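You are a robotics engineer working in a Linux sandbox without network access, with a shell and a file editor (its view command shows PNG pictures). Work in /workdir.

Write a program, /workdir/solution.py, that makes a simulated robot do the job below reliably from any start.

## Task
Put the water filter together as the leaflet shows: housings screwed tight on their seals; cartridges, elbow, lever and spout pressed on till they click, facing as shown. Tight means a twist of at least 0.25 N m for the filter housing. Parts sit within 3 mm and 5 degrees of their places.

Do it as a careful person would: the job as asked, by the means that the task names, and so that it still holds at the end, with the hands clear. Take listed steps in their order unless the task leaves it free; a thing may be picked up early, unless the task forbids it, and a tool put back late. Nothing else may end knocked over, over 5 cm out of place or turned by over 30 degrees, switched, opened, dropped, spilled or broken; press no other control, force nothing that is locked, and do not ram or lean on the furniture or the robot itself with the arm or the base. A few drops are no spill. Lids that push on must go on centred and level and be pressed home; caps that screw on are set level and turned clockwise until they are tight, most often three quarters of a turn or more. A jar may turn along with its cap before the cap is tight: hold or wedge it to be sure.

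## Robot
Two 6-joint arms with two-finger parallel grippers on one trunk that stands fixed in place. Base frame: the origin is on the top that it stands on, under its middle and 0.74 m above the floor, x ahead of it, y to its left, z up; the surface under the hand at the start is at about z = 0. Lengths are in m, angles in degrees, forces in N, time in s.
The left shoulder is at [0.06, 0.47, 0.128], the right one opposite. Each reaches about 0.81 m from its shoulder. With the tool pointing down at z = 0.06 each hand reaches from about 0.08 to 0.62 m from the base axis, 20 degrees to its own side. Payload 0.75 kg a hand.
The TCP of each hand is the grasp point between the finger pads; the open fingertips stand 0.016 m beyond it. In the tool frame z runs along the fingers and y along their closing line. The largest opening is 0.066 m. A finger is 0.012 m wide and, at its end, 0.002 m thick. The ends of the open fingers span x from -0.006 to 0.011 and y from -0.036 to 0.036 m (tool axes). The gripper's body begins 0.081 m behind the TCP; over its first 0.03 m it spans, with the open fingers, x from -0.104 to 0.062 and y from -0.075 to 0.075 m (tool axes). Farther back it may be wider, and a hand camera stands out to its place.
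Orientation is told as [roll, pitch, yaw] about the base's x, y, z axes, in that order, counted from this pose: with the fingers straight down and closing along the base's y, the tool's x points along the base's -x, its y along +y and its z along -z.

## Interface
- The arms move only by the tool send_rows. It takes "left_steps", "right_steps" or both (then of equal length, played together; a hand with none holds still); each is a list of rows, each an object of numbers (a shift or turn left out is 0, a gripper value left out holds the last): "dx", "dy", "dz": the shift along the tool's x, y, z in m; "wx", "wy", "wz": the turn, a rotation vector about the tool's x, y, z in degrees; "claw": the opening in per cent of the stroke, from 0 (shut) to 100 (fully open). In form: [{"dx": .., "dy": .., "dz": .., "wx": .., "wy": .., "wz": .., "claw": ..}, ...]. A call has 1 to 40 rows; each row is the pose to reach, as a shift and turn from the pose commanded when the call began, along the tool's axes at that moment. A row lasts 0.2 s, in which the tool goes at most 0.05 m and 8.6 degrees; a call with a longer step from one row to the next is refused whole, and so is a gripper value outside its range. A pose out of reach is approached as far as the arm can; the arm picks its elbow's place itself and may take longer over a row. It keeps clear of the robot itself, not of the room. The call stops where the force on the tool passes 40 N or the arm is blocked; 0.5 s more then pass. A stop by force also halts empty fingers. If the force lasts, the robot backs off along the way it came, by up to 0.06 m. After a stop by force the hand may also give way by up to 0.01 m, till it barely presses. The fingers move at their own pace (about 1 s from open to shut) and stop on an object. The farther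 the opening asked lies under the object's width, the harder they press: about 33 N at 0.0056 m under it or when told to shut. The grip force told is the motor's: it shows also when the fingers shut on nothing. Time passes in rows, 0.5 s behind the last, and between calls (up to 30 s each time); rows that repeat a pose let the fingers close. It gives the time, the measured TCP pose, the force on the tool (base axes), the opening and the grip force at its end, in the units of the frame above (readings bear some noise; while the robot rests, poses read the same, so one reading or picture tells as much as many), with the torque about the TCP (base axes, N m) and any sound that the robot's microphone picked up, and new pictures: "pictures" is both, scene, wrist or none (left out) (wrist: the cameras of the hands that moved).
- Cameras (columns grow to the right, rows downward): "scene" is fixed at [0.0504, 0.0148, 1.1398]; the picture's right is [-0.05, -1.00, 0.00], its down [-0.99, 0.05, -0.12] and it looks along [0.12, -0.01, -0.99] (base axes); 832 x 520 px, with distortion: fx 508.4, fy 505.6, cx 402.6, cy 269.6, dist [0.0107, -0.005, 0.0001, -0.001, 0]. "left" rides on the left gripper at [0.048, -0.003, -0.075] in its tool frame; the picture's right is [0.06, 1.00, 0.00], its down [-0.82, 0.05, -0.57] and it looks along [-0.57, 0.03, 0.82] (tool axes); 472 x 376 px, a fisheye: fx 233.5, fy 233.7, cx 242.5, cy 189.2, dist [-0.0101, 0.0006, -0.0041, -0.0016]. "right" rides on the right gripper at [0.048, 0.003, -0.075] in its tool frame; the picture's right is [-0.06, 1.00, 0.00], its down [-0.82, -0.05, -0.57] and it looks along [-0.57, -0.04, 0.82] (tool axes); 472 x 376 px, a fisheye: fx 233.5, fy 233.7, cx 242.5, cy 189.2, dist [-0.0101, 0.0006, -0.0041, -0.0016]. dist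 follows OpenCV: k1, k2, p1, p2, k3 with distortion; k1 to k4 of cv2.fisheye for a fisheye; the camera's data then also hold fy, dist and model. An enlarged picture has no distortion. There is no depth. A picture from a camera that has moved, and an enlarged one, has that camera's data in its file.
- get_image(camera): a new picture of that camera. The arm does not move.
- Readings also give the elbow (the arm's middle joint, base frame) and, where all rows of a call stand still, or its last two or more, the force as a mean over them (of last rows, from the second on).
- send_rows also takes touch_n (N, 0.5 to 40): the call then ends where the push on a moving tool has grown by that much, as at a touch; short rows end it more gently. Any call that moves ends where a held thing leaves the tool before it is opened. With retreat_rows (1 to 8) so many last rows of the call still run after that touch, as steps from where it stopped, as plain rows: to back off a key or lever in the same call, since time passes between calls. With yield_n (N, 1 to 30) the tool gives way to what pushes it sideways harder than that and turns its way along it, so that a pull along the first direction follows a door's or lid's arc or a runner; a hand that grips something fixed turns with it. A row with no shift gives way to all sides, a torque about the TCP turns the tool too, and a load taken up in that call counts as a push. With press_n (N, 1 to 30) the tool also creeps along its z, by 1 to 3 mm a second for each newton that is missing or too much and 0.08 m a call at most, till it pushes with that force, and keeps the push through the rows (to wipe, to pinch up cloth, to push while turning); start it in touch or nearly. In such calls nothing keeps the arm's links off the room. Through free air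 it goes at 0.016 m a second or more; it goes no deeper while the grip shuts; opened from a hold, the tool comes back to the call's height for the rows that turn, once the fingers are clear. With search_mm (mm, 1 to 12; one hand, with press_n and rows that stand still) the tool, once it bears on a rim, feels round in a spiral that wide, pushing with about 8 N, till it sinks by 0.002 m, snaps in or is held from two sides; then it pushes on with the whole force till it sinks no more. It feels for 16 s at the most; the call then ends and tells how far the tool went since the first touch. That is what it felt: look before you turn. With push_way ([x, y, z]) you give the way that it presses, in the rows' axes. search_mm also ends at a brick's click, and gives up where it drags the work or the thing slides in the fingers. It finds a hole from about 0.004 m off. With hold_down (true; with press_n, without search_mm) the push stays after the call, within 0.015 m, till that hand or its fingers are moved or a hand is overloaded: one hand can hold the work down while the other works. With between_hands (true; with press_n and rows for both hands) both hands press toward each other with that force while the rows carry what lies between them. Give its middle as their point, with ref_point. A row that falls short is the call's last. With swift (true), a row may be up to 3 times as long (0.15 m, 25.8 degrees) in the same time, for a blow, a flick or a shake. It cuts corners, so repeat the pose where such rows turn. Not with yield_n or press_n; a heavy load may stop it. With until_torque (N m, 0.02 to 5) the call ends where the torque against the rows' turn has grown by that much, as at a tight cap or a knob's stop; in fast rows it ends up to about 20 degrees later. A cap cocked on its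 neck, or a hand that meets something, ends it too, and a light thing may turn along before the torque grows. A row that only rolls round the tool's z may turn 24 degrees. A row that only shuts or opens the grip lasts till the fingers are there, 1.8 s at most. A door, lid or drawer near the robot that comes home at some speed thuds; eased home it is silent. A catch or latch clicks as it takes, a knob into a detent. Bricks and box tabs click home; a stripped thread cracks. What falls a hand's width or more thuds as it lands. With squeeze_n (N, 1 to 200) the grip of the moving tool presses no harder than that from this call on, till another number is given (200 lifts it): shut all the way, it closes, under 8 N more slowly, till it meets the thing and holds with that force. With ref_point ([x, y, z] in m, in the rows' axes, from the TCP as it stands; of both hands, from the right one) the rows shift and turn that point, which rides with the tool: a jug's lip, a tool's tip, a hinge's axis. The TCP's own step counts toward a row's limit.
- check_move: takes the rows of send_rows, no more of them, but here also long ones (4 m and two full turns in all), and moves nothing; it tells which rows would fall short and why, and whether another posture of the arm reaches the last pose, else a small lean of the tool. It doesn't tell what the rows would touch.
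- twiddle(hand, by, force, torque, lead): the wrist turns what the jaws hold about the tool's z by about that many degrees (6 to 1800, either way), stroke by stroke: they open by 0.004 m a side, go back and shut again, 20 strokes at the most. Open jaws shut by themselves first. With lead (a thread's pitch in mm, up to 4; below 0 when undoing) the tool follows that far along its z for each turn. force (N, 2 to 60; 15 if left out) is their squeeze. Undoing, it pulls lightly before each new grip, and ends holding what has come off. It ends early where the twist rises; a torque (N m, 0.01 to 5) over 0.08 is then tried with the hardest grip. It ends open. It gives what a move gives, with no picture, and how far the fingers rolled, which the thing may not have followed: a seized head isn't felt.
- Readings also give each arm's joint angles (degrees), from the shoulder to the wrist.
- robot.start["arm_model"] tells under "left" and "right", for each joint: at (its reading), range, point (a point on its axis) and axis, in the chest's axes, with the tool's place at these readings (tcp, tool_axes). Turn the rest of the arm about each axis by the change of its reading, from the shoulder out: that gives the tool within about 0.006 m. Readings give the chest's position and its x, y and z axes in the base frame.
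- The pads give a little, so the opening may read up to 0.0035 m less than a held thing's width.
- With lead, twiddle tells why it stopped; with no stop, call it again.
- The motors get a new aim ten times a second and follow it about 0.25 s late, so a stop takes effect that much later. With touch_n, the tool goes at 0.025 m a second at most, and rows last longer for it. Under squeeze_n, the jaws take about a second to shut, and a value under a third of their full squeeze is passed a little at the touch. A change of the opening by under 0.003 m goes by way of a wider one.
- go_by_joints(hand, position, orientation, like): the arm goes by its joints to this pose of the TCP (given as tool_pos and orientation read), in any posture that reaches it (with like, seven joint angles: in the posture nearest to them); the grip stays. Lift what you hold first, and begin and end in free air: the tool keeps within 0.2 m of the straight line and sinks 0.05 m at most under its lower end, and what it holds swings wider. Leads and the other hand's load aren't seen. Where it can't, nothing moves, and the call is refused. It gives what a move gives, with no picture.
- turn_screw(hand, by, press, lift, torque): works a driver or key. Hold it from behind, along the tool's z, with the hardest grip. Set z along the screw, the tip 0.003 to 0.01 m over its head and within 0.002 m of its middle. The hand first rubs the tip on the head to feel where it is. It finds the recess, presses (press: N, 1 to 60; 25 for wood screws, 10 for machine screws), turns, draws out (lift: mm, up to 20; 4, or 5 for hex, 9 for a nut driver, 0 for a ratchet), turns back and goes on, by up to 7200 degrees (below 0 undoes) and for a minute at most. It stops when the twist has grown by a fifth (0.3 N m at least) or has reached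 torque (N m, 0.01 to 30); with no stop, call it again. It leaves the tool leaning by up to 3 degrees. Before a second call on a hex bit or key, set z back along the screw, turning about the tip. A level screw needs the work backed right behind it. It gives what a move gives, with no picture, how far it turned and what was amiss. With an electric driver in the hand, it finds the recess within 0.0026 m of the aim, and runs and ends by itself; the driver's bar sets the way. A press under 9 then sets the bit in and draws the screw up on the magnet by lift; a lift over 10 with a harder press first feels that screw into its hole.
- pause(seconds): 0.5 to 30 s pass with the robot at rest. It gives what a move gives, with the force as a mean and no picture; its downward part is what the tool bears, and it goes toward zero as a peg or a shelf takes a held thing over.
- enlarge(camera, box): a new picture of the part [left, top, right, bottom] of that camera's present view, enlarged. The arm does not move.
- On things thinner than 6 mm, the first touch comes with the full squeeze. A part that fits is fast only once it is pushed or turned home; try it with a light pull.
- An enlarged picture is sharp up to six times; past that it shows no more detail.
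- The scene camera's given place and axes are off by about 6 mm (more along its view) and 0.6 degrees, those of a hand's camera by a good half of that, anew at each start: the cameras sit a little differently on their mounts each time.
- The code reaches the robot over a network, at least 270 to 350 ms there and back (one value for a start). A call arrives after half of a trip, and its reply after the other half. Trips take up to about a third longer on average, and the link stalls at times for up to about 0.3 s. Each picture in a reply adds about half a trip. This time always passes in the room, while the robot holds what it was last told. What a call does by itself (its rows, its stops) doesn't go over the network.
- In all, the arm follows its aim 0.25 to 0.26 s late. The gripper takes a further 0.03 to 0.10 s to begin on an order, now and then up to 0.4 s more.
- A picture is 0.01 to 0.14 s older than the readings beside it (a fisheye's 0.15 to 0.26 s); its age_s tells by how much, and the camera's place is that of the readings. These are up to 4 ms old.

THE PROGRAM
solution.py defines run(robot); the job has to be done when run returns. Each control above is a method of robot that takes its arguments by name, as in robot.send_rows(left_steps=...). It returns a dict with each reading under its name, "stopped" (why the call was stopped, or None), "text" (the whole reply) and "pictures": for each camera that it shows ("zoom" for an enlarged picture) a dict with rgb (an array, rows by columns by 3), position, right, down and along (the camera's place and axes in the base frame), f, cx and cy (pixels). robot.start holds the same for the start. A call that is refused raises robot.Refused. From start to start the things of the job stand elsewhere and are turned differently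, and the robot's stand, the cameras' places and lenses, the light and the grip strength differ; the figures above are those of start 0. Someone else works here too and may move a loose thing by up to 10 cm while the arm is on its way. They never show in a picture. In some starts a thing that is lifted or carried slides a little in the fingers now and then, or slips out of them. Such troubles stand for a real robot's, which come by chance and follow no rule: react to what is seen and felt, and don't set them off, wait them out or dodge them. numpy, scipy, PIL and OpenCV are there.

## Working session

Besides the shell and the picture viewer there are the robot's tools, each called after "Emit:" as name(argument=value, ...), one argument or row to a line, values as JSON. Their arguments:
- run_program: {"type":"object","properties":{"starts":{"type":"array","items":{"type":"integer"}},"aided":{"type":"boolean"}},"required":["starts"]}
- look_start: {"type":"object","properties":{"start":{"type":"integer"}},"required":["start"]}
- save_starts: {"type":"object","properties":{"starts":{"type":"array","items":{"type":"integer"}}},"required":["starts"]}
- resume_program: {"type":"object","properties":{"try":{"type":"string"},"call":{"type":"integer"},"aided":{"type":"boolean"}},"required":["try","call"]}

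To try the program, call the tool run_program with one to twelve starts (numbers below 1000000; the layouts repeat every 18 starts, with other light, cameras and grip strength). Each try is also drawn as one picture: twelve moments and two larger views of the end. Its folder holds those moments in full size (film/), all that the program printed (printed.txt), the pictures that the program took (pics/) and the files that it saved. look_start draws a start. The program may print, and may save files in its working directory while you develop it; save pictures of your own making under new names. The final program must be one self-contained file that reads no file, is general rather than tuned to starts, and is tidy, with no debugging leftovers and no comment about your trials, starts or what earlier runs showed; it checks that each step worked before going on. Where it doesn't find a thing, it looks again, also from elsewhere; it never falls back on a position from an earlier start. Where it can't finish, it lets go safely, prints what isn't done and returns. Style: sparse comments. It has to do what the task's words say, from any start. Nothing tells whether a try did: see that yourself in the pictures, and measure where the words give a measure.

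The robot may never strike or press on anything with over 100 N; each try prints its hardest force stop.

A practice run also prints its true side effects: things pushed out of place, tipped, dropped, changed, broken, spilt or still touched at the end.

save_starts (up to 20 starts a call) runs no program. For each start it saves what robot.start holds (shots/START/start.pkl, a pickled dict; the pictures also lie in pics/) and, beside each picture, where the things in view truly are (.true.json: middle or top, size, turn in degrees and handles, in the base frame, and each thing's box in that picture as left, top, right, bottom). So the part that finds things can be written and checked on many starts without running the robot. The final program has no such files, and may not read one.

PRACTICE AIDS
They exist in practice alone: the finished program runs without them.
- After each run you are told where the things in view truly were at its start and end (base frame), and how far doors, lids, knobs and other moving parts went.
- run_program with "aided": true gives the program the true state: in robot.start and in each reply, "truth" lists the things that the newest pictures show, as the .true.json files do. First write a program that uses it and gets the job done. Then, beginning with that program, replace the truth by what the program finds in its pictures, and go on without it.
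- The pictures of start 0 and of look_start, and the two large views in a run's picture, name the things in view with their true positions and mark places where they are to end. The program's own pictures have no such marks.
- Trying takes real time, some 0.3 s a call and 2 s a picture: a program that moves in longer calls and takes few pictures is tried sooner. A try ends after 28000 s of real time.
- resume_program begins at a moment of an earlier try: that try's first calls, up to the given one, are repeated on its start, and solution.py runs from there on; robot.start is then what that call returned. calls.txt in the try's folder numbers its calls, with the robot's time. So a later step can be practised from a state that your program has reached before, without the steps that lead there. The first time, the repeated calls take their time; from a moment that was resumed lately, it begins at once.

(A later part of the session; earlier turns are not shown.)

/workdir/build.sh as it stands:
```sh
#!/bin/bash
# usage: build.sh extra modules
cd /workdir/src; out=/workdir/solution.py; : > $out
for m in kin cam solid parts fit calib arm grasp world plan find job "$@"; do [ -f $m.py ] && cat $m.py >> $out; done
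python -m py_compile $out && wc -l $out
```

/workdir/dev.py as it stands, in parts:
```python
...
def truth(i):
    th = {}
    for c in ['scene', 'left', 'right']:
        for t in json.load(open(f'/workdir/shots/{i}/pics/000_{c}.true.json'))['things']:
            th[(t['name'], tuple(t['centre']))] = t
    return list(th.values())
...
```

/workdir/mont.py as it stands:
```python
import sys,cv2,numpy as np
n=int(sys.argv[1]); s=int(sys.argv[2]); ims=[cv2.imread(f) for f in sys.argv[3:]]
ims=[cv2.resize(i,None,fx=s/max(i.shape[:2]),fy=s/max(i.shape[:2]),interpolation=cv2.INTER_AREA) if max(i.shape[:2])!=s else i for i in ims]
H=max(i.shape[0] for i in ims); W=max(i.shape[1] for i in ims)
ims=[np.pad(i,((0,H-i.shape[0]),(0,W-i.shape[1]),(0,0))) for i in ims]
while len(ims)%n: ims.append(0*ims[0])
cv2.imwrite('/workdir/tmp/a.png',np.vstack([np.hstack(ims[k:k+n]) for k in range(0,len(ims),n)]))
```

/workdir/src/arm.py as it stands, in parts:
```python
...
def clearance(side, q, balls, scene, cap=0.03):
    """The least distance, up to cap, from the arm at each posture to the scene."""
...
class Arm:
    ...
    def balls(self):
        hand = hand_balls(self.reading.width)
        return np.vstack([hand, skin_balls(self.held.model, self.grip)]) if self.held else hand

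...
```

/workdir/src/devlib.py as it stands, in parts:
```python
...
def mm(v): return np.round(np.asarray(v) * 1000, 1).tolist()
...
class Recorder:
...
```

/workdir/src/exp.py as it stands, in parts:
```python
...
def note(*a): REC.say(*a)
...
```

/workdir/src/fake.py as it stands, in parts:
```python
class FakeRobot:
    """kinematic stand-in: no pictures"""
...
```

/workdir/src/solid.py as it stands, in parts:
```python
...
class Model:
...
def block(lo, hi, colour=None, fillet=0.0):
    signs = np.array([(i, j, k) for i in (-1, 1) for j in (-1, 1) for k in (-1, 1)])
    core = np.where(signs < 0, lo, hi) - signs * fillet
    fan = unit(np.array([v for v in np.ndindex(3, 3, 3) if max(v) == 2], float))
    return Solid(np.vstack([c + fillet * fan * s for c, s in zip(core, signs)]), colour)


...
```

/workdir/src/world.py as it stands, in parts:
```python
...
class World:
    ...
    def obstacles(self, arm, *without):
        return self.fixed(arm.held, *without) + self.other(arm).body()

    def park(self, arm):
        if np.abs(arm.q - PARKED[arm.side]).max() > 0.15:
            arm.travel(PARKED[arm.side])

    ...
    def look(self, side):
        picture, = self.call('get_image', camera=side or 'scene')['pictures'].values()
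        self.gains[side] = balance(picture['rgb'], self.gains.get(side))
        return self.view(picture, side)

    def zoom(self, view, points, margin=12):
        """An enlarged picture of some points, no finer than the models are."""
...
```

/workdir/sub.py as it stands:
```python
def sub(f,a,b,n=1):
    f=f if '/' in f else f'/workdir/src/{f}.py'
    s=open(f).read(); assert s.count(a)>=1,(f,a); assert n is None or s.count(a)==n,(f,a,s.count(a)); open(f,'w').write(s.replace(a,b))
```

```bash
cd /workdir && python - <<'EOF'
from sub import sub
sub('world',"""        self.enclose(0.7, 0.58)

    def enclose(self, back, left):
        self.room = Model(block([-600, -1200, -300], [1200, 1200, 0]), block([1000 * back, -1200, 0], [1300, 1200, 1200]),
                          block([-600, 1000 * left, 0], [1200, 1300, 1200]))
""","""        self.enclose(0.58, 0.58, 0.175)

    def enclose(self, back, left, clutter=0.0):
        \"\"\"Sets the walls, and the height up to which things that are not yet found may stand.\"\"\"
        self.room = Model(block([-600, -1200, -300], [1200, 1200, 0]), block([60, -1200, -300], [1200, 1200, 1000 * clutter]),
                          block([1000 * back, -1200, 0], [1300, 1200, 1200]), block([-600, 1000 * left, 0], [1200, 1300, 1200]))
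""")
EOF
cat > src/exp5.py <<'EOF'

def experiment(world, R):
    for arm in world.arms.values():
        note(arm.side, mm(arm.T[:3, 3]), mm(clearance(arm.side, arm.q, arm.balls(), world.obstacles(arm))))
        world.park(arm)
    whole = world.look(None)
    for x in (0.18, 0.5):
        for y in (-0.32, 0.32):
            v = world.zoom(whole, np.array([[x + a, y + b, 0] for a in (-0.2, 0.2) for b in (-0.36, 0.36)]), 0)
            note(v.rgb.shape, v.f)
EOF
./build.sh devlib exp exp5 && python - <<'EOF'
import os; os.environ['MODS']='kin cam solid parts fit calib arm grasp world plan job exp fake'
from dev import *
import dev
os.chdir('tmp')
for i in range(20):
    R=dev.REC=Recorder(FakeRobot(i)); w=World(R)
    T=[t for t in truth(i) if 'elbow' in t['name'] or 'lever' in t['name']]
    print(i,[(mm(a.T[:3,3]),mm(clearance(a.side,a.q,a.balls(),w.obstacles(a)))) for a in w.arms.values()],[(t['tilt'],t['foot_top_z']) for t in T],end=' ')
    try:
        for a in w.arms.values(): w.park(a)
        print(R.t if 0 else R.robot.t)
    except Exception as e: print(i,'park',e)
EOF
```

```text
1412 /workdir/solution.py
0 [([316.8, 158.3, 226.0], 30.0), ([278.0, -82.6, 277.3], 30.0)] [(90, [-0.001, 0.016]), (4, [0.0, 0.027])] 7.7
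1 [([277.2, 314.0, 334.6], 30.0), ([351.9, -41.2, 223.7], 14.8)] [(105, [-0.003, 0.026]), (0, [0.0, 0.023])] 7.300000000000001
2 [([284.4, 306.7, 344.7], 30.0), ([289.5, -15.8, 223.6], 27.1)] [(90, [-0.003, 0.029]), (0, [0.0, 0.023])] 7.5
3 [([338.2, 105.4, 224.6], 30.0), ([321.9, -147.3, 255.9], 30.0)] [(90, [-0.001, 0.016]), (0, [0.0, 0.023])] 7.7
4 [([289.3, 25.5, 224.1], 30.0), ([294.7, -195.8, 305.1], 30.0)] [(97, [0.002, 0.025]), (0, [0.004, 0.027])] 7.9
5 [([290.0, 203.5, 295.0], 30.0), ([346.7, -73.9, 224.3], 30.0)] [(90, [-0.001, 0.016]), (0, [0.0, 0.023])] 7.5
6 [([289.1, 20.9, 225.0], 30.0), ([288.2, -206.2, 292.7], 30.0)] [(90, [0.003, 0.02]), (0, [0.0, 0.023])] 7.700000000000001
7 [([325.1, 141.1, 225.7], 30.0), ([359.0, -214.6, 226.3], 30.0)] [(90, [-0.001, 0.016]), (0, [0.0, 0.023])] 7.300000000000001
8 [([327.1, 137.1, 276.5], 30.0), ([334.4, -116.9, 249.8], 30.0)] [(90, [0.003, 0.02]), (0, [0.004, 0.027])] 7.5
9 [([311.8, 168.4, 262.8], 30.0), ([335.4, -114.1, 225.3], 30.0)] [(90, [0.001, 0.031]), (0, [0.004, 0.027])] 7.5
10 [([311.8, 400.0, 283.5], 30.0), ([395.9, -470.0, 204.7], 13.6)] [(90, [-0.001, 0.016]), (0, [0.0, 0.023])] 5.9
11 [([360.0, 213.9, 226.2], 30.0), ([334.3, -116.4, 225.2], 30.0)] [(90, [0.003, 0.02]), (0, [0.0, 0.023])] 7.1000000000000005
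12 [([346.8, 73.8, 224.8], 30.0), ([312.6, -167.0, 282.5], 30.0)] [(90, [-0.001, 0.016]), (0, [0.004, 0.027])] 7.300000000000001
13 [([298.1, 419.1, 287.6], 30.0), ([396.1, -470.9, 204.7], 13.6)] [(90, [-0.001, 0.016]), (0, [0.0, 0.023])] 5.9
14 [([335.8, 113.4, 225.5], 30.0), ([332.1, -122.8, 225.0], 30.0)] [(90, [-0.001, 0.016]), (0, [0.0, 0.023])] 7.9
15 [([281.9, 215.5, 316.7], 30.0), ([287.4, -38.7, 263.5], 30.0)] [(90, [-0.001, 0.016]), (0, [0.0, 0.023])] 7.7
16 [([347.4, 69.8, 224.4], 30.0), ([296.6, -193.1, 301.8], 30.0)] [(90, [-0.001, 0.016]), (0, [0.004, 0.027])] 7.300000000000001
17 [([351.8, 43.0, 223.6], 17.2), ([367.6, -199.1, 226.0], 30.0)] [(106, [-0.003, 0.026]), (0, [0.0, 0.023])] 7.7
18 [([311.3, 170.4, 266.4], 30.0), ([333.7, -119.0, 224.5], 30.0)] [(90, [-0.001, 0.016]), (4, [0.0, 0.027])] 7.300000000000001
19 [([393.2, 424.9, 286.5], 30.0), ([351.5, -43.6, 224.0], 18.3)] [(105, [-0.003, 0.026]), (0, [0.0, 0.023])] 7.1
```

Emit:
run_program(
  starts=[0,1,2,3,4,5,6,7,8,9,10,11],
  aided=true,
)

```text
start 0: the program ran to its end; ended at 10 s after 7 calls; force stops 0; side effects: none; picture: runs/015_start0/film.png
truly, at the start (base frame, m): water filter foot middle [0.301, 0.024, 0.03], turned 94.0 degrees; filter seal middle [0.262, 0.412, 0.015], turned 92.0 degrees; filter seal middle [0.267, 0.302, 0.015], turned 92.0 degrees; inlet elbow middle [0.322, 0.174, 0.008], turned -122.0 degrees; flow lever middle [0.161, -0.283, 0.013], turned 96.0 degrees; sediment cartridge middle [0.447, 0.073, 0.05], turned -136.0 degrees; carbon cartridge middle [0.39, 0.468, 0.054], turned -57.0 degrees; filter housing middle [0.233, -0.2, 0.076], turned 58.0 degrees; filter housing middle [0.555, -0.262, 0.072], turned 119.0 degrees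; filter spout middle [0.38, -0.274, 0.088], turned -99.0 degrees; grey cartridge tray middle [0.34, 0.36, 0.01], turned -88.0 degrees; grey housing tray middle [0.316, -0.264, 0.01], turned -99.0 degrees; filter leaflet middle [0.625, 0.06, 0.133], turned -90.0 degrees
truly, at the end (base frame, m): water filter foot middle [0.301, 0.024, 0.03], turned 94.0 degrees; filter seal middle [0.262, 0.412, 0.015], turned 92.0 degrees; filter seal middle [0.267, 0.302, 0.015], turned 92.0 degrees; inlet elbow middle [0.322, 0.174, 0.008], turned -122.0 degrees; flow lever middle [0.161, -0.283, 0.013], turned 96.0 degrees; sediment cartridge middle [0.447, 0.073, 0.05], turned -136.0 degrees; carbon cartridge middle [0.39, 0.468, 0.054], turned -57.0 degrees; filter housing middle [0.233, -0.2, 0.076], turned 58.0 degrees; filter housing middle [0.555, -0.262, 0.072], turned 119.0 degrees; filter spout middle [0.38, -0.274, 0.088], turned -99.0 degrees; grey cartridge tray middle [0.34, 0.36, 0.01], turned -88.0 degrees; grey housing tray middle [0.316, -0.264, 0.01], turned -99.0 degrees
cpu 0.72161451 calls 8

start 1: the program ran to its end; ended at 10 s after 7 calls; force stops 0; side effects: none; picture: runs/015_start1/film.png
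truly, at the start (base frame, m): water filter foot middle [0.358, 0.08, 0.03], turned -48.0 degrees; filter seal middle [0.27, 0.48, 0.015], turned 90.0 degrees; filter seal middle [0.27, 0.37, 0.015], turned 90.0 degrees; inlet elbow middle [0.485, 0.381, 0.011], turned 57.0 degrees; flow lever middle [0.155, 0.003, 0.012], turned 38.0 degrees; sediment cartridge middle [0.447, 0.507, 0.054], turned 125.0 degrees; carbon cartridge middle [0.593, 0.416, 0.05], turned -178.0 degrees; filter housing middle [0.226, -0.28, 0.076], turned 136.0 degrees; filter housing middle [0.259, -0.185, 0.076], turned -86.0 degrees; filter spout middle [0.378, -0.217, 0.088], turned -94.0 degrees; grey housing tray middle [0.313, -0.213, 0.01], turned -94.0 degrees; filter leaflet middle [0.618, 0.064, 0.133], turned -91.0 degrees; grey cartridge tray middle [0.345, 0.425, 0.01], turned -90.0 degrees
truly, at the end (base frame, m): water filter foot middle [0.358, 0.08, 0.03], turned -48.0 degrees; filter seal middle [0.27, 0.48, 0.015], turned 90.0 degrees; filter seal middle [0.27, 0.37, 0.015], turned 90.0 degrees; inlet elbow middle [0.485, 0.381, 0.011], turned 57.0 degrees; flow lever middle [0.155, 0.003, 0.012], turned 38.0 degrees; sediment cartridge middle [0.447, 0.507, 0.054], turned 125.0 degrees; carbon cartridge middle [0.593, 0.416, 0.05], turned -178.0 degrees; filter housing middle [0.226, -0.28, 0.076], turned 136.0 degrees; filter housing middle [0.259, -0.185, 0.076], turned -86.0 degrees; filter spout middle [0.378, -0.217, 0.088], turned -94.0 degrees; grey cartridge tray middle [0.345, 0.425, 0.01], turned -90.0 degrees
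cpu 0.824617642 calls 8

start 2: the program ran to its end; ended at 11 s after 7 calls; force stops 0; side effects: none; picture: runs/015_start2/film.png
truly, at the start (base frame, m): water filter foot middle [0.272, 0.096, 0.03], turned 2.0 degrees; filter seal middle [0.278, 0.456, 0.015], turned 86.0 degrees; filter seal middle [0.27, 0.346, 0.015], turned 86.0 degrees; inlet elbow middle [0.493, 0.431, 0.013], turned 21.0 degrees; flow lever middle [0.336, -0.04, 0.012], turned 84.0 degrees; sediment cartridge middle [0.418, 0.41, 0.054], turned 18.0 degrees; carbon cartridge middle [0.188, 0.349, 0.05], turned -102.0 degrees; filter housing middle [0.349, -0.156, 0.076], turned 121.0 degrees; filter housing middle [0.259, -0.304, 0.076], turned -152.0 degrees; filter spout middle [0.409, -0.23, 0.088], turned -93.0 degrees; grey housing tray middle [0.345, -0.228, 0.01], turned -93.0 degrees; grey cartridge tray middle [0.349, 0.396, 0.01], turned -94.0 degrees; filter leaflet middle [0.606, 0.141, 0.133], turned -90.0 degrees
truly, at the end (base frame, m): water filter foot middle [0.272, 0.096, 0.03], turned 2.0 degrees; filter seal middle [0.278, 0.456, 0.015], turned 86.0 degrees; filter seal middle [0.27, 0.346, 0.015], turned 86.0 degrees; inlet elbow middle [0.493, 0.431, 0.013], turned 21.0 degrees; flow lever middle [0.336, -0.04, 0.012], turned 84.0 degrees; sediment cartridge middle [0.418, 0.41, 0.054], turned 18.0 degrees; carbon cartridge middle [0.188, 0.349, 0.05], turned -102.0 degrees; filter housing middle [0.349, -0.156, 0.076], turned 121.0 degrees; filter housing middle [0.259, -0.304, 0.076], turned -152.0 degrees; filter spout middle [0.409, -0.23, 0.088], turned -93.0 degrees; grey cartridge tray middle [0.349, 0.396, 0.01],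 turned -94.0 degrees
cpu 0.673656544 calls 8

start 3: the program ran to its end; ended at 11 s after 7 calls; force stops 0; side effects: none; picture: runs/015_start3/film.png
truly, at the start (base frame, m): water filter foot middle [0.336, -0.035, 0.03], turned -92.0 degrees; filter seal middle [0.282, 0.335, 0.015], turned 90.0 degrees; filter seal middle [0.282, 0.225, 0.015], turned 90.0 degrees; inlet elbow middle [0.478, 0.006, 0.008], turned -83.0 degrees; flow lever middle [0.18, -0.128, 0.012], turned 95.0 degrees; sediment cartridge middle [0.423, 0.373, 0.054], turned -43.0 degrees; carbon cartridge middle [0.038, 0.233, 0.05], turned 116.0 degrees; filter housing middle [0.467, -0.165, 0.072], turned 13.0 degrees; filter housing middle [0.265, -0.31, 0.076], turned 12.0 degrees; filter spout middle [0.409, -0.385, 0.088], turned -81.0 degrees; grey cartridge tray middle [0.357, 0.28, 0.01], turned -90.0 degrees; filter leaflet middle [0.625, -0.04, 0.133], turned -90.0 degrees; grey housing tray middle [0.345, -0.395, 0.01], turned -81.0 degrees
truly, at the end (base frame, m): water filter foot middle [0.336, -0.035, 0.03], turned -92.0 degrees; filter seal middle [0.282, 0.335, 0.015], turned 90.0 degrees; filter seal middle [0.282, 0.225, 0.015], turned 90.0 degrees; inlet elbow middle [0.478, 0.006, 0.008], turned -83.0 degrees; flow lever middle [0.18, -0.128, 0.012], turned 95.0 degrees; sediment cartridge middle [0.423, 0.373, 0.054], turned -43.0 degrees; carbon cartridge middle [0.038, 0.233, 0.05], turned 116.0 degrees; filter housing middle [0.467, -0.165, 0.072], turned 13.0 degrees; filter housing middle [0.265, -0.31, 0.076], turned 12.0 degrees; filter spout middle [0.409, -0.385, 0.088], turned -81.0 degrees; grey housing tray middle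 [0.345, -0.395, 0.01], turned -81.0 degrees; grey cartridge tray middle [0.357, 0.28, 0.01], turned -90.0 degrees
cpu 0.731671981 calls 8

start 4: the program ran to its end; ended at 11 s after 7 calls; force stops 0; side effects: none; picture: runs/015_start4/film.png
truly, at the start (base frame, m): water filter foot middle [0.315, -0.034, 0.03], turned -92.0 degrees; filter seal middle [0.202, 0.372, 0.015], turned 88.0 degrees; filter seal middle [0.198, 0.262, 0.015], turned 88.0 degrees; inlet elbow middle [0.302, 0.192, 0.013], turned -176.0 degrees; flow lever middle [0.19, -0.354, 0.016], turned 163.0 degrees; sediment cartridge middle [0.461, 0.338, 0.05], turned 107.0 degrees; carbon cartridge middle [0.179, 0.051, 0.05], turned 107.0 degrees; filter housing middle [0.489, -0.298, 0.072], turned -104.0 degrees; filter housing middle [0.215, -0.22, 0.076], turned 57.0 degrees; filter spout middle [0.351, -0.314, 0.088], turned -93.0 degrees; filter leaflet middle [0.575, 0.01, 0.133], turned -90.0 degrees; grey housing tray middle [0.286, -0.31, 0.01], turned -93.0 degrees; grey cartridge tray middle [0.275, 0.314, 0.01], turned -92.0 degrees
truly, at the end (base frame, m): water filter foot middle [0.315, -0.034, 0.03], turned -92.0 degrees; filter seal middle [0.202, 0.372, 0.015], turned 88.0 degrees; filter seal middle [0.198, 0.262, 0.015], turned 88.0 degrees; inlet elbow middle [0.302, 0.192, 0.013], turned -176.0 degrees; flow lever middle [0.19, -0.354, 0.016], turned 163.0 degrees; sediment cartridge middle [0.461, 0.338, 0.05], turned 107.0 degrees; carbon cartridge middle [0.179, 0.051, 0.05], turned 107.0 degrees; filter housing middle [0.489, -0.298, 0.072], turned -104.0 degrees; filter housing middle [0.215, -0.22, 0.076], turned 57.0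 degrees; filter spout middle [0.351, -0.314, 0.088], turned -93.0 degrees; grey housing tray middle [0.286, -0.31, 0.01], turned -93.0 degrees; grey cartridge tray middle [0.275, 0.314, 0.01], turned -92.0 degrees
cpu 0.747699051 calls 8

start 5: the program ran to its end; ended at 10 s after 7 calls; force stops 0; side effects: none; picture: runs/015_start5/film.png
truly, at the start (base frame, m): water filter foot middle [0.24, 0.062, 0.03], turned -91.0 degrees; filter seal middle [0.22, 0.38, 0.015], turned 90.0 degrees; filter seal middle [0.22, 0.27, 0.015], turned 90.0 degrees; inlet elbow middle [0.377, 0.036, 0.008], turned 48.0 degrees; flow lever middle [0.231, -0.117, 0.012], turned 146.0 degrees; sediment cartridge middle [0.365, 0.384, 0.054], turned -39.0 degrees; carbon cartridge middle [0.366, 0.523, 0.05], turned 116.0 degrees; filter housing middle [0.394, -0.055, 0.072], turned -130.0 degrees; filter housing middle [0.359, -0.409, 0.076], turned 138.0 degrees; filter spout middle [0.333, -0.308, 0.088], turned -90.0 degrees; filter leaflet middle [0.575, 0.01, 0.133], turned -90.0 degrees; grey cartridge tray middle [0.295, 0.325, 0.01], turned -90.0 degrees; grey housing tray middle [0.268, -0.308, 0.01], turned -90.0 degrees
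truly, at the end (base frame, m): water filter foot middle [0.24, 0.062, 0.03], turned -91.0 degrees; filter seal middle [0.22, 0.38, 0.015], turned 90.0 degrees; filter seal middle [0.22, 0.27, 0.015], turned 90.0 degrees; inlet elbow middle [0.377, 0.036, 0.008], turned 48.0 degrees; flow lever middle [0.231, -0.117, 0.012], turned 146.0 degrees; sediment cartridge middle [0.365, 0.384, 0.054], turned -39.0 degrees; carbon cartridge middle [0.366, 0.523, 0.05], turned 116.0 degrees; filter housing middle [0.394, -0.055, 0.072], turned -130.0 degrees; filter housing middle [0.359, -0.409, 0.076], turned 138.0 degrees; filter spout middle [0.333, -0.308, 0.088], turned -90.0 degrees; grey cartridge tray middle [0.295, 0.325, 0.01], turned -90.0 degrees; grey housing tray middle [0.268, -0.308, 0.01], turned -90.0 degrees
cpu 0.72518989 calls 8

start 6: the program ran to its end; ended at 11 s after 7 calls; force stops 0; side effects: none; picture: runs/015_start6/film.png
truly, at the start (base frame, m): water filter foot middle [0.419, -0.07, 0.03], turned -86.0 degrees; filter seal middle [0.254, 0.368, 0.015], turned 90.0 degrees; filter seal middle [0.254, 0.258, 0.015], turned 90.0 degrees; inlet elbow middle [0.381, 0.318, 0.012], turned -155.0 degrees; flow lever middle [0.521, -0.417, 0.012], turned -160.0 degrees; sediment cartridge middle [0.119, 0.112, 0.05], turned -67.0 degrees; carbon cartridge middle [0.296, -0.002, 0.05], turned 99.0 degrees; filter housing middle [0.214, -0.145, 0.072], turned -106.0 degrees; filter housing middle [0.385, -0.288, 0.076], turned -169.0 degrees; filter spout middle [0.391, -0.355, 0.088], turned -92.0 degrees; grey housing tray middle [0.326, -0.353, 0.01], turned -92.0 degrees; filter leaflet middle [0.624, -0.061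, 0.133], turned -90.0 degrees; grey cartridge tray middle [0.329, 0.312, 0.01], turned -90.0 degrees
truly, at the end (base frame, m): water filter foot middle [0.419, -0.07, 0.03], turned -86.0 degrees; filter seal middle [0.254, 0.368, 0.015], turned 90.0 degrees; filter seal middle [0.254, 0.258, 0.015], turned 90.0 degrees; inlet elbow middle [0.381, 0.318, 0.012], turned -155.0 degrees; flow lever middle [0.521, -0.417, 0.012], turned -160.0 degrees; sediment cartridge middle [0.119, 0.112, 0.05], turned -67.0 degrees; carbon cartridge middle [0.296, -0.002, 0.05], turned 99.0 degrees; filter housing middle [0.214, -0.145, 0.072], turned -106.0 degrees; filter housing middle [0.385, -0.288, 0.076], turned -169.0 degrees; filter spout middle [0.391, -0.355, 0.088], turned -92.0 degrees; grey housing tray middle [0.326, -0.353, 0.01], turned -92.0 degrees; grey cartridge tray middle [0.329, 0.312, 0.01], turned -90.0 degrees
cpu 0.711193535 calls 8

start 7: the program ran to its end; ended at 10 s after 7 calls; force stops 0; side effects: none; picture: runs/015_start7/film.png
truly, at the start (base frame, m): water filter foot middle [0.225, -0.078, 0.03], turned 114.0 degrees; filter seal middle [0.229, 0.286, 0.015], turned 96.0 degrees; filter seal middle [0.241, 0.176, 0.015], turned 96.0 degrees; inlet elbow middle [0.375, 0.02, 0.008], turned -81.0 degrees; flow lever middle [0.415, -0.074, 0.012], turned 129.0 degrees; sediment cartridge middle [0.093, 0.273, 0.05], turned -16.0 degrees; carbon cartridge middle [0.378, 0.212, 0.054], turned -98.0 degrees; filter housing middle [0.304, -0.303, 0.076], turned -133.0 degrees; filter housing middle [0.405, -0.225, 0.072], turned -118.0 degrees; filter spout middle [0.36, -0.405, 0.088], turned -90.0 degrees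; grey cartridge tray middle [0.31, 0.239, 0.01], turned -84.0 degrees; filter leaflet middle [0.576, -0.1, 0.133], turned -90.0 degrees; grey housing tray middle [0.295, -0.405, 0.01], turned -90.0 degrees
truly, at the end (base frame, m): water filter foot middle [0.225, -0.078, 0.03], turned 114.0 degrees; filter seal middle [0.229, 0.286, 0.015], turned 96.0 degrees; filter seal middle [0.241, 0.176, 0.015], turned 96.0 degrees; inlet elbow middle [0.375, 0.02, 0.008], turned -81.0 degrees; flow lever middle [0.415, -0.074, 0.012], turned 129.0 degrees; sediment cartridge middle [0.093, 0.273, 0.05], turned -16.0 degrees; carbon cartridge middle [0.378, 0.212, 0.054], turned -98.0 degrees; filter housing middle [0.304, -0.303, 0.076], turned -133.0 degrees; filter housing middle [0.405, -0.225, 0.072], turned -118.0 degrees; filter spout middle [0.36, -0.405, 0.088], turned -90.0 degrees; grey housing tray middle [0.295, -0.405, 0.01], turned -90.0 degrees
cpu 0.716741164 calls 8

start 8: the program ran to its end; ended at 10 s after 7 calls; force stops 0; side effects: none; picture: runs/015_start8/film.png
truly, at the start (base frame, m): water filter foot middle [0.304, 0.089, 0.03], turned 38.0 degrees; filter seal middle [0.271, 0.445, 0.015], turned 92.0 degrees; filter seal middle [0.274, 0.335, 0.015], turned 92.0 degrees; inlet elbow middle [0.438, 0.43, 0.012], turned 167.0 degrees; flow lever middle [0.204, -0.356, 0.016], turned -96.0 degrees; sediment cartridge middle [0.383, 0.411, 0.054], turned -119.0 degrees; carbon cartridge middle [0.359, 0.341, 0.054], turned -108.0 degrees; filter housing middle [0.419, -0.087, 0.072], turned -176.0 degrees; filter housing middle [0.314, -0.367, 0.076], turned 13.0 degrees; filter spout middle [0.384, -0.273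, 0.088], turned -83.0 degrees; grey housing tray middle [0.32, -0.281, 0.01], turned -83.0 degrees; filter leaflet middle [0.61, 0.027, 0.133], turned -93.0 degrees; grey cartridge tray middle [0.347, 0.392, 0.01], turned -88.0 degrees
truly, at the end (base frame, m): water filter foot middle [0.304, 0.089, 0.03], turned 38.0 degrees; filter seal middle [0.271, 0.445, 0.015], turned 92.0 degrees; filter seal middle [0.274, 0.335, 0.015], turned 92.0 degrees; inlet elbow middle [0.438, 0.43, 0.012], turned 167.0 degrees; flow lever middle [0.204, -0.356, 0.016], turned -96.0 degrees; sediment cartridge middle [0.383, 0.411, 0.054], turned -119.0 degrees; carbon cartridge middle [0.359, 0.341, 0.054], turned -108.0 degrees; filter housing middle [0.419, -0.087, 0.072], turned -176.0 degrees; filter housing middle [0.314, -0.367, 0.076], turned 13.0 degrees; filter spout middle [0.384, -0.273, 0.088], turned -83.0 degrees; grey cartridge tray middle [0.347, 0.392, 0.01], turned -88.0 degrees; grey housing tray middle [0.32, -0.281, 0.01], turned -83.0 degrees
cpu 0.72739104 calls 8

start 9: the program ran to its end; ended at 10 s after 7 calls; force stops 0; side effects: none; picture: runs/015_start9/film.png
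truly, at the start (base frame, m): water filter foot middle [0.244, 0.02, 0.03], turned 110.0 degrees; filter seal middle [0.194, 0.366, 0.015], turned 96.0 degrees; filter seal middle [0.206, 0.257, 0.015], turned 96.0 degrees; inlet elbow middle [0.279, 0.199, 0.016], turned 60.0 degrees; flow lever middle [0.332, -0.212, 0.016], turned -25.0 degrees; sediment cartridge middle [0.37, 0.426, 0.054], turned 176.0 degrees; carbon cartridge middle [0.274, 0.378, 0.054], turned -177.0 degrees; filter housing middle [0.52, -0.268, 0.072], turned 177.0 degrees; filter housing middle [0.301, -0.406, 0.076], turned 45.0 degrees; filter spout middle [0.333, -0.309, 0.088], turned -91.0 degrees; filter leaflet middle [0.558, 0.011, 0.133], turned -94.0 degrees; grey cartridge tray middle [0.275, 0.319, 0.01], turned -84.0 degrees; grey housing tray middle [0.268, -0.308, 0.01], turned -91.0 degrees
truly, at the end (base frame, m): water filter foot middle [0.244, 0.02, 0.03], turned 110.0 degrees; filter seal middle [0.194, 0.366, 0.015], turned 96.0 degrees; filter seal middle [0.206, 0.257, 0.015], turned 96.0 degrees; inlet elbow middle [0.279, 0.199, 0.016], turned 60.0 degrees; flow lever middle [0.332, -0.212, 0.016], turned -25.0 degrees; sediment cartridge middle [0.37, 0.426, 0.054], turned 176.0 degrees; carbon cartridge middle [0.274, 0.378, 0.054], turned -177.0 degrees; filter housing middle [0.52, -0.268, 0.072], turned 177.0 degrees; filter housing middle [0.301, -0.406, 0.076], turned 45.0 degrees; filter spout middle [0.333, -0.309, 0.088], turned -91.0 degrees; grey cartridge tray middle [0.275, 0.319, 0.01], turned -84.0 degrees; grey housing tray middle [0.268, -0.308, 0.01], turned -91.0 degrees
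cpu 0.769417302 calls 8

start 10: the program ran to its end; ended at 8 s after 7 calls; force stops 0; side effects: none; picture: runs/015_start10/film.png
truly, at the start (base frame, m): water filter foot middle [0.371, 0.102, 0.03], turned 7.0 degrees; filter seal middle [0.248, 0.414, 0.015], turned 94.0 degrees; filter seal middle [0.255, 0.304, 0.015], turned 94.0 degrees; inlet elbow middle [0.547, 0.362, 0.008], turned 23.0 degrees; flow lever middle [0.195, 0.162, 0.012], turned -64.0 degrees; sediment cartridge middle [0.428, 0.453, 0.054], turned -46.0 degrees; carbon cartridge middle [0.407, 0.573, 0.05], turned 97.0 degrees; filter housing middle [0.4, -0.043, 0.072], turned -117.0 degrees; filter housing middle [0.337, -0.219, 0.076], turned 173.0 degrees; filter spout middle [0.389, -0.296, 0.088], turned -85.0 degrees; grey housing tray middle [0.324, -0.302, 0.01], turned -85.0 degrees; grey cartridge tray middle [0.326, 0.364, 0.01], turned -86.0 degrees
truly, at the end (base frame, m): water filter foot middle [0.371, 0.102, 0.03], turned 7.0 degrees; filter seal middle [0.248, 0.414, 0.015], turned 94.0 degrees; filter seal middle [0.255, 0.304, 0.015], turned 94.0 degrees; inlet elbow middle [0.547, 0.362, 0.008], turned 23.0 degrees; flow lever middle [0.195, 0.162, 0.012], turned -64.0 degrees; sediment cartridge middle [0.428, 0.453, 0.054], turned -46.0 degrees; carbon cartridge middle [0.407, 0.573, 0.05], turned 97.0 degrees; filter housing middle [0.4, -0.043, 0.072], turned -117.0 degrees; filter housing middle [0.337, -0.219, 0.076], turned 173.0 degrees; filter spout middle [0.389, -0.296, 0.088], turned -85.0 degrees; grey cartridge tray middle [0.326, 0.364, 0.01], turned -86.0 degrees; grey housing tray middle [0.324, -0.302,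 0.01], turned -85.0 degrees
cpu 0.706611109 calls 8

start 11: the program ran to its end; ended at 10 s after 7 calls; force stops 0; side effects: none; picture: runs/015_start11/film.png
truly, at the start (base frame, m): water filter foot middle [0.387, 0.112, 0.03], turned 175.0 degrees; filter seal middle [0.265, 0.428, 0.015], turned 90.0 degrees; filter seal middle [0.265, 0.318, 0.015], turned 90.0 degrees; inlet elbow middle [0.347, 0.311, 0.012], turned -33.0 degrees; flow lever middle [0.117, -0.065, 0.012], turned -94.0 degrees; sediment cartridge middle [0.628, 0.366, 0.05], turned 39.0 degrees; carbon cartridge middle [0.191, 0.045, 0.05], turned -92.0 degrees; filter housing middle [0.221, -0.204, 0.076], turned 178.0 degrees; filter housing middle [0.245, -0.33, 0.076], turned -129.0 degrees; filter spout middle [0.373, -0.291, 0.088], turned -100.0 degrees; grey cartridge tray middle [0.34, 0.372, 0.01], turned -90.0 degrees; grey housing tray middle [0.31, -0.28, 0.01], turned -100.0 degrees; filter leaflet middle [0.625, 0.06, 0.133], turned -90.0 degrees
truly, at the end (base frame, m): water filter foot middle [0.387, 0.112, 0.03], turned 175.0 degrees; filter seal middle [0.265, 0.428, 0.015], turned 90.0 degrees; filter seal middle [0.265, 0.318, 0.015], turned 90.0 degrees; inlet elbow middle [0.347, 0.311, 0.012], turned -33.0 degrees; flow lever middle [0.117, -0.065, 0.012], turned -94.0 degrees; sediment cartridge middle [0.628, 0.366, 0.05], turned 39.0 degrees; carbon cartridge middle [0.191, 0.045, 0.05], turned -92.0 degrees; filter housing middle [0.221, -0.204, 0.076], turned 178.0 degrees; filter housing middle [0.245, -0.33, 0.076], turned -129.0 degrees; filter spout middle [0.373, -0.291, 0.088], turned -100.0 degrees; grey cartridge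 tray middle [0.34, 0.372, 0.01], turned -90.0 degrees; grey housing tray middle [0.31, -0.28, 0.01], turned -100.0 degrees
cpu 0.741944474 calls 8
```

```bash
cd /workdir; cat runs/015_start0/dev.txt; python mont.py 3 620 $(for i in 0 1 2 3 4 5 6 7 8 9 10 11; do ls runs/015_start$i/p*scene.png | tail -1; done)
```

```text
[0 0s] left [316.8, 158.3, 226.0] 30.0
[1 4s] right [277.9, -82.7, 277.4] 30.0
[4 8s] (518, 832, 3) 1272.3
[5 8s] (518, 832, 3) 1295.4
[6 8s] (518, 832, 3) 1315.5
[7 8s] (518, 832, 3) 1340.6
```

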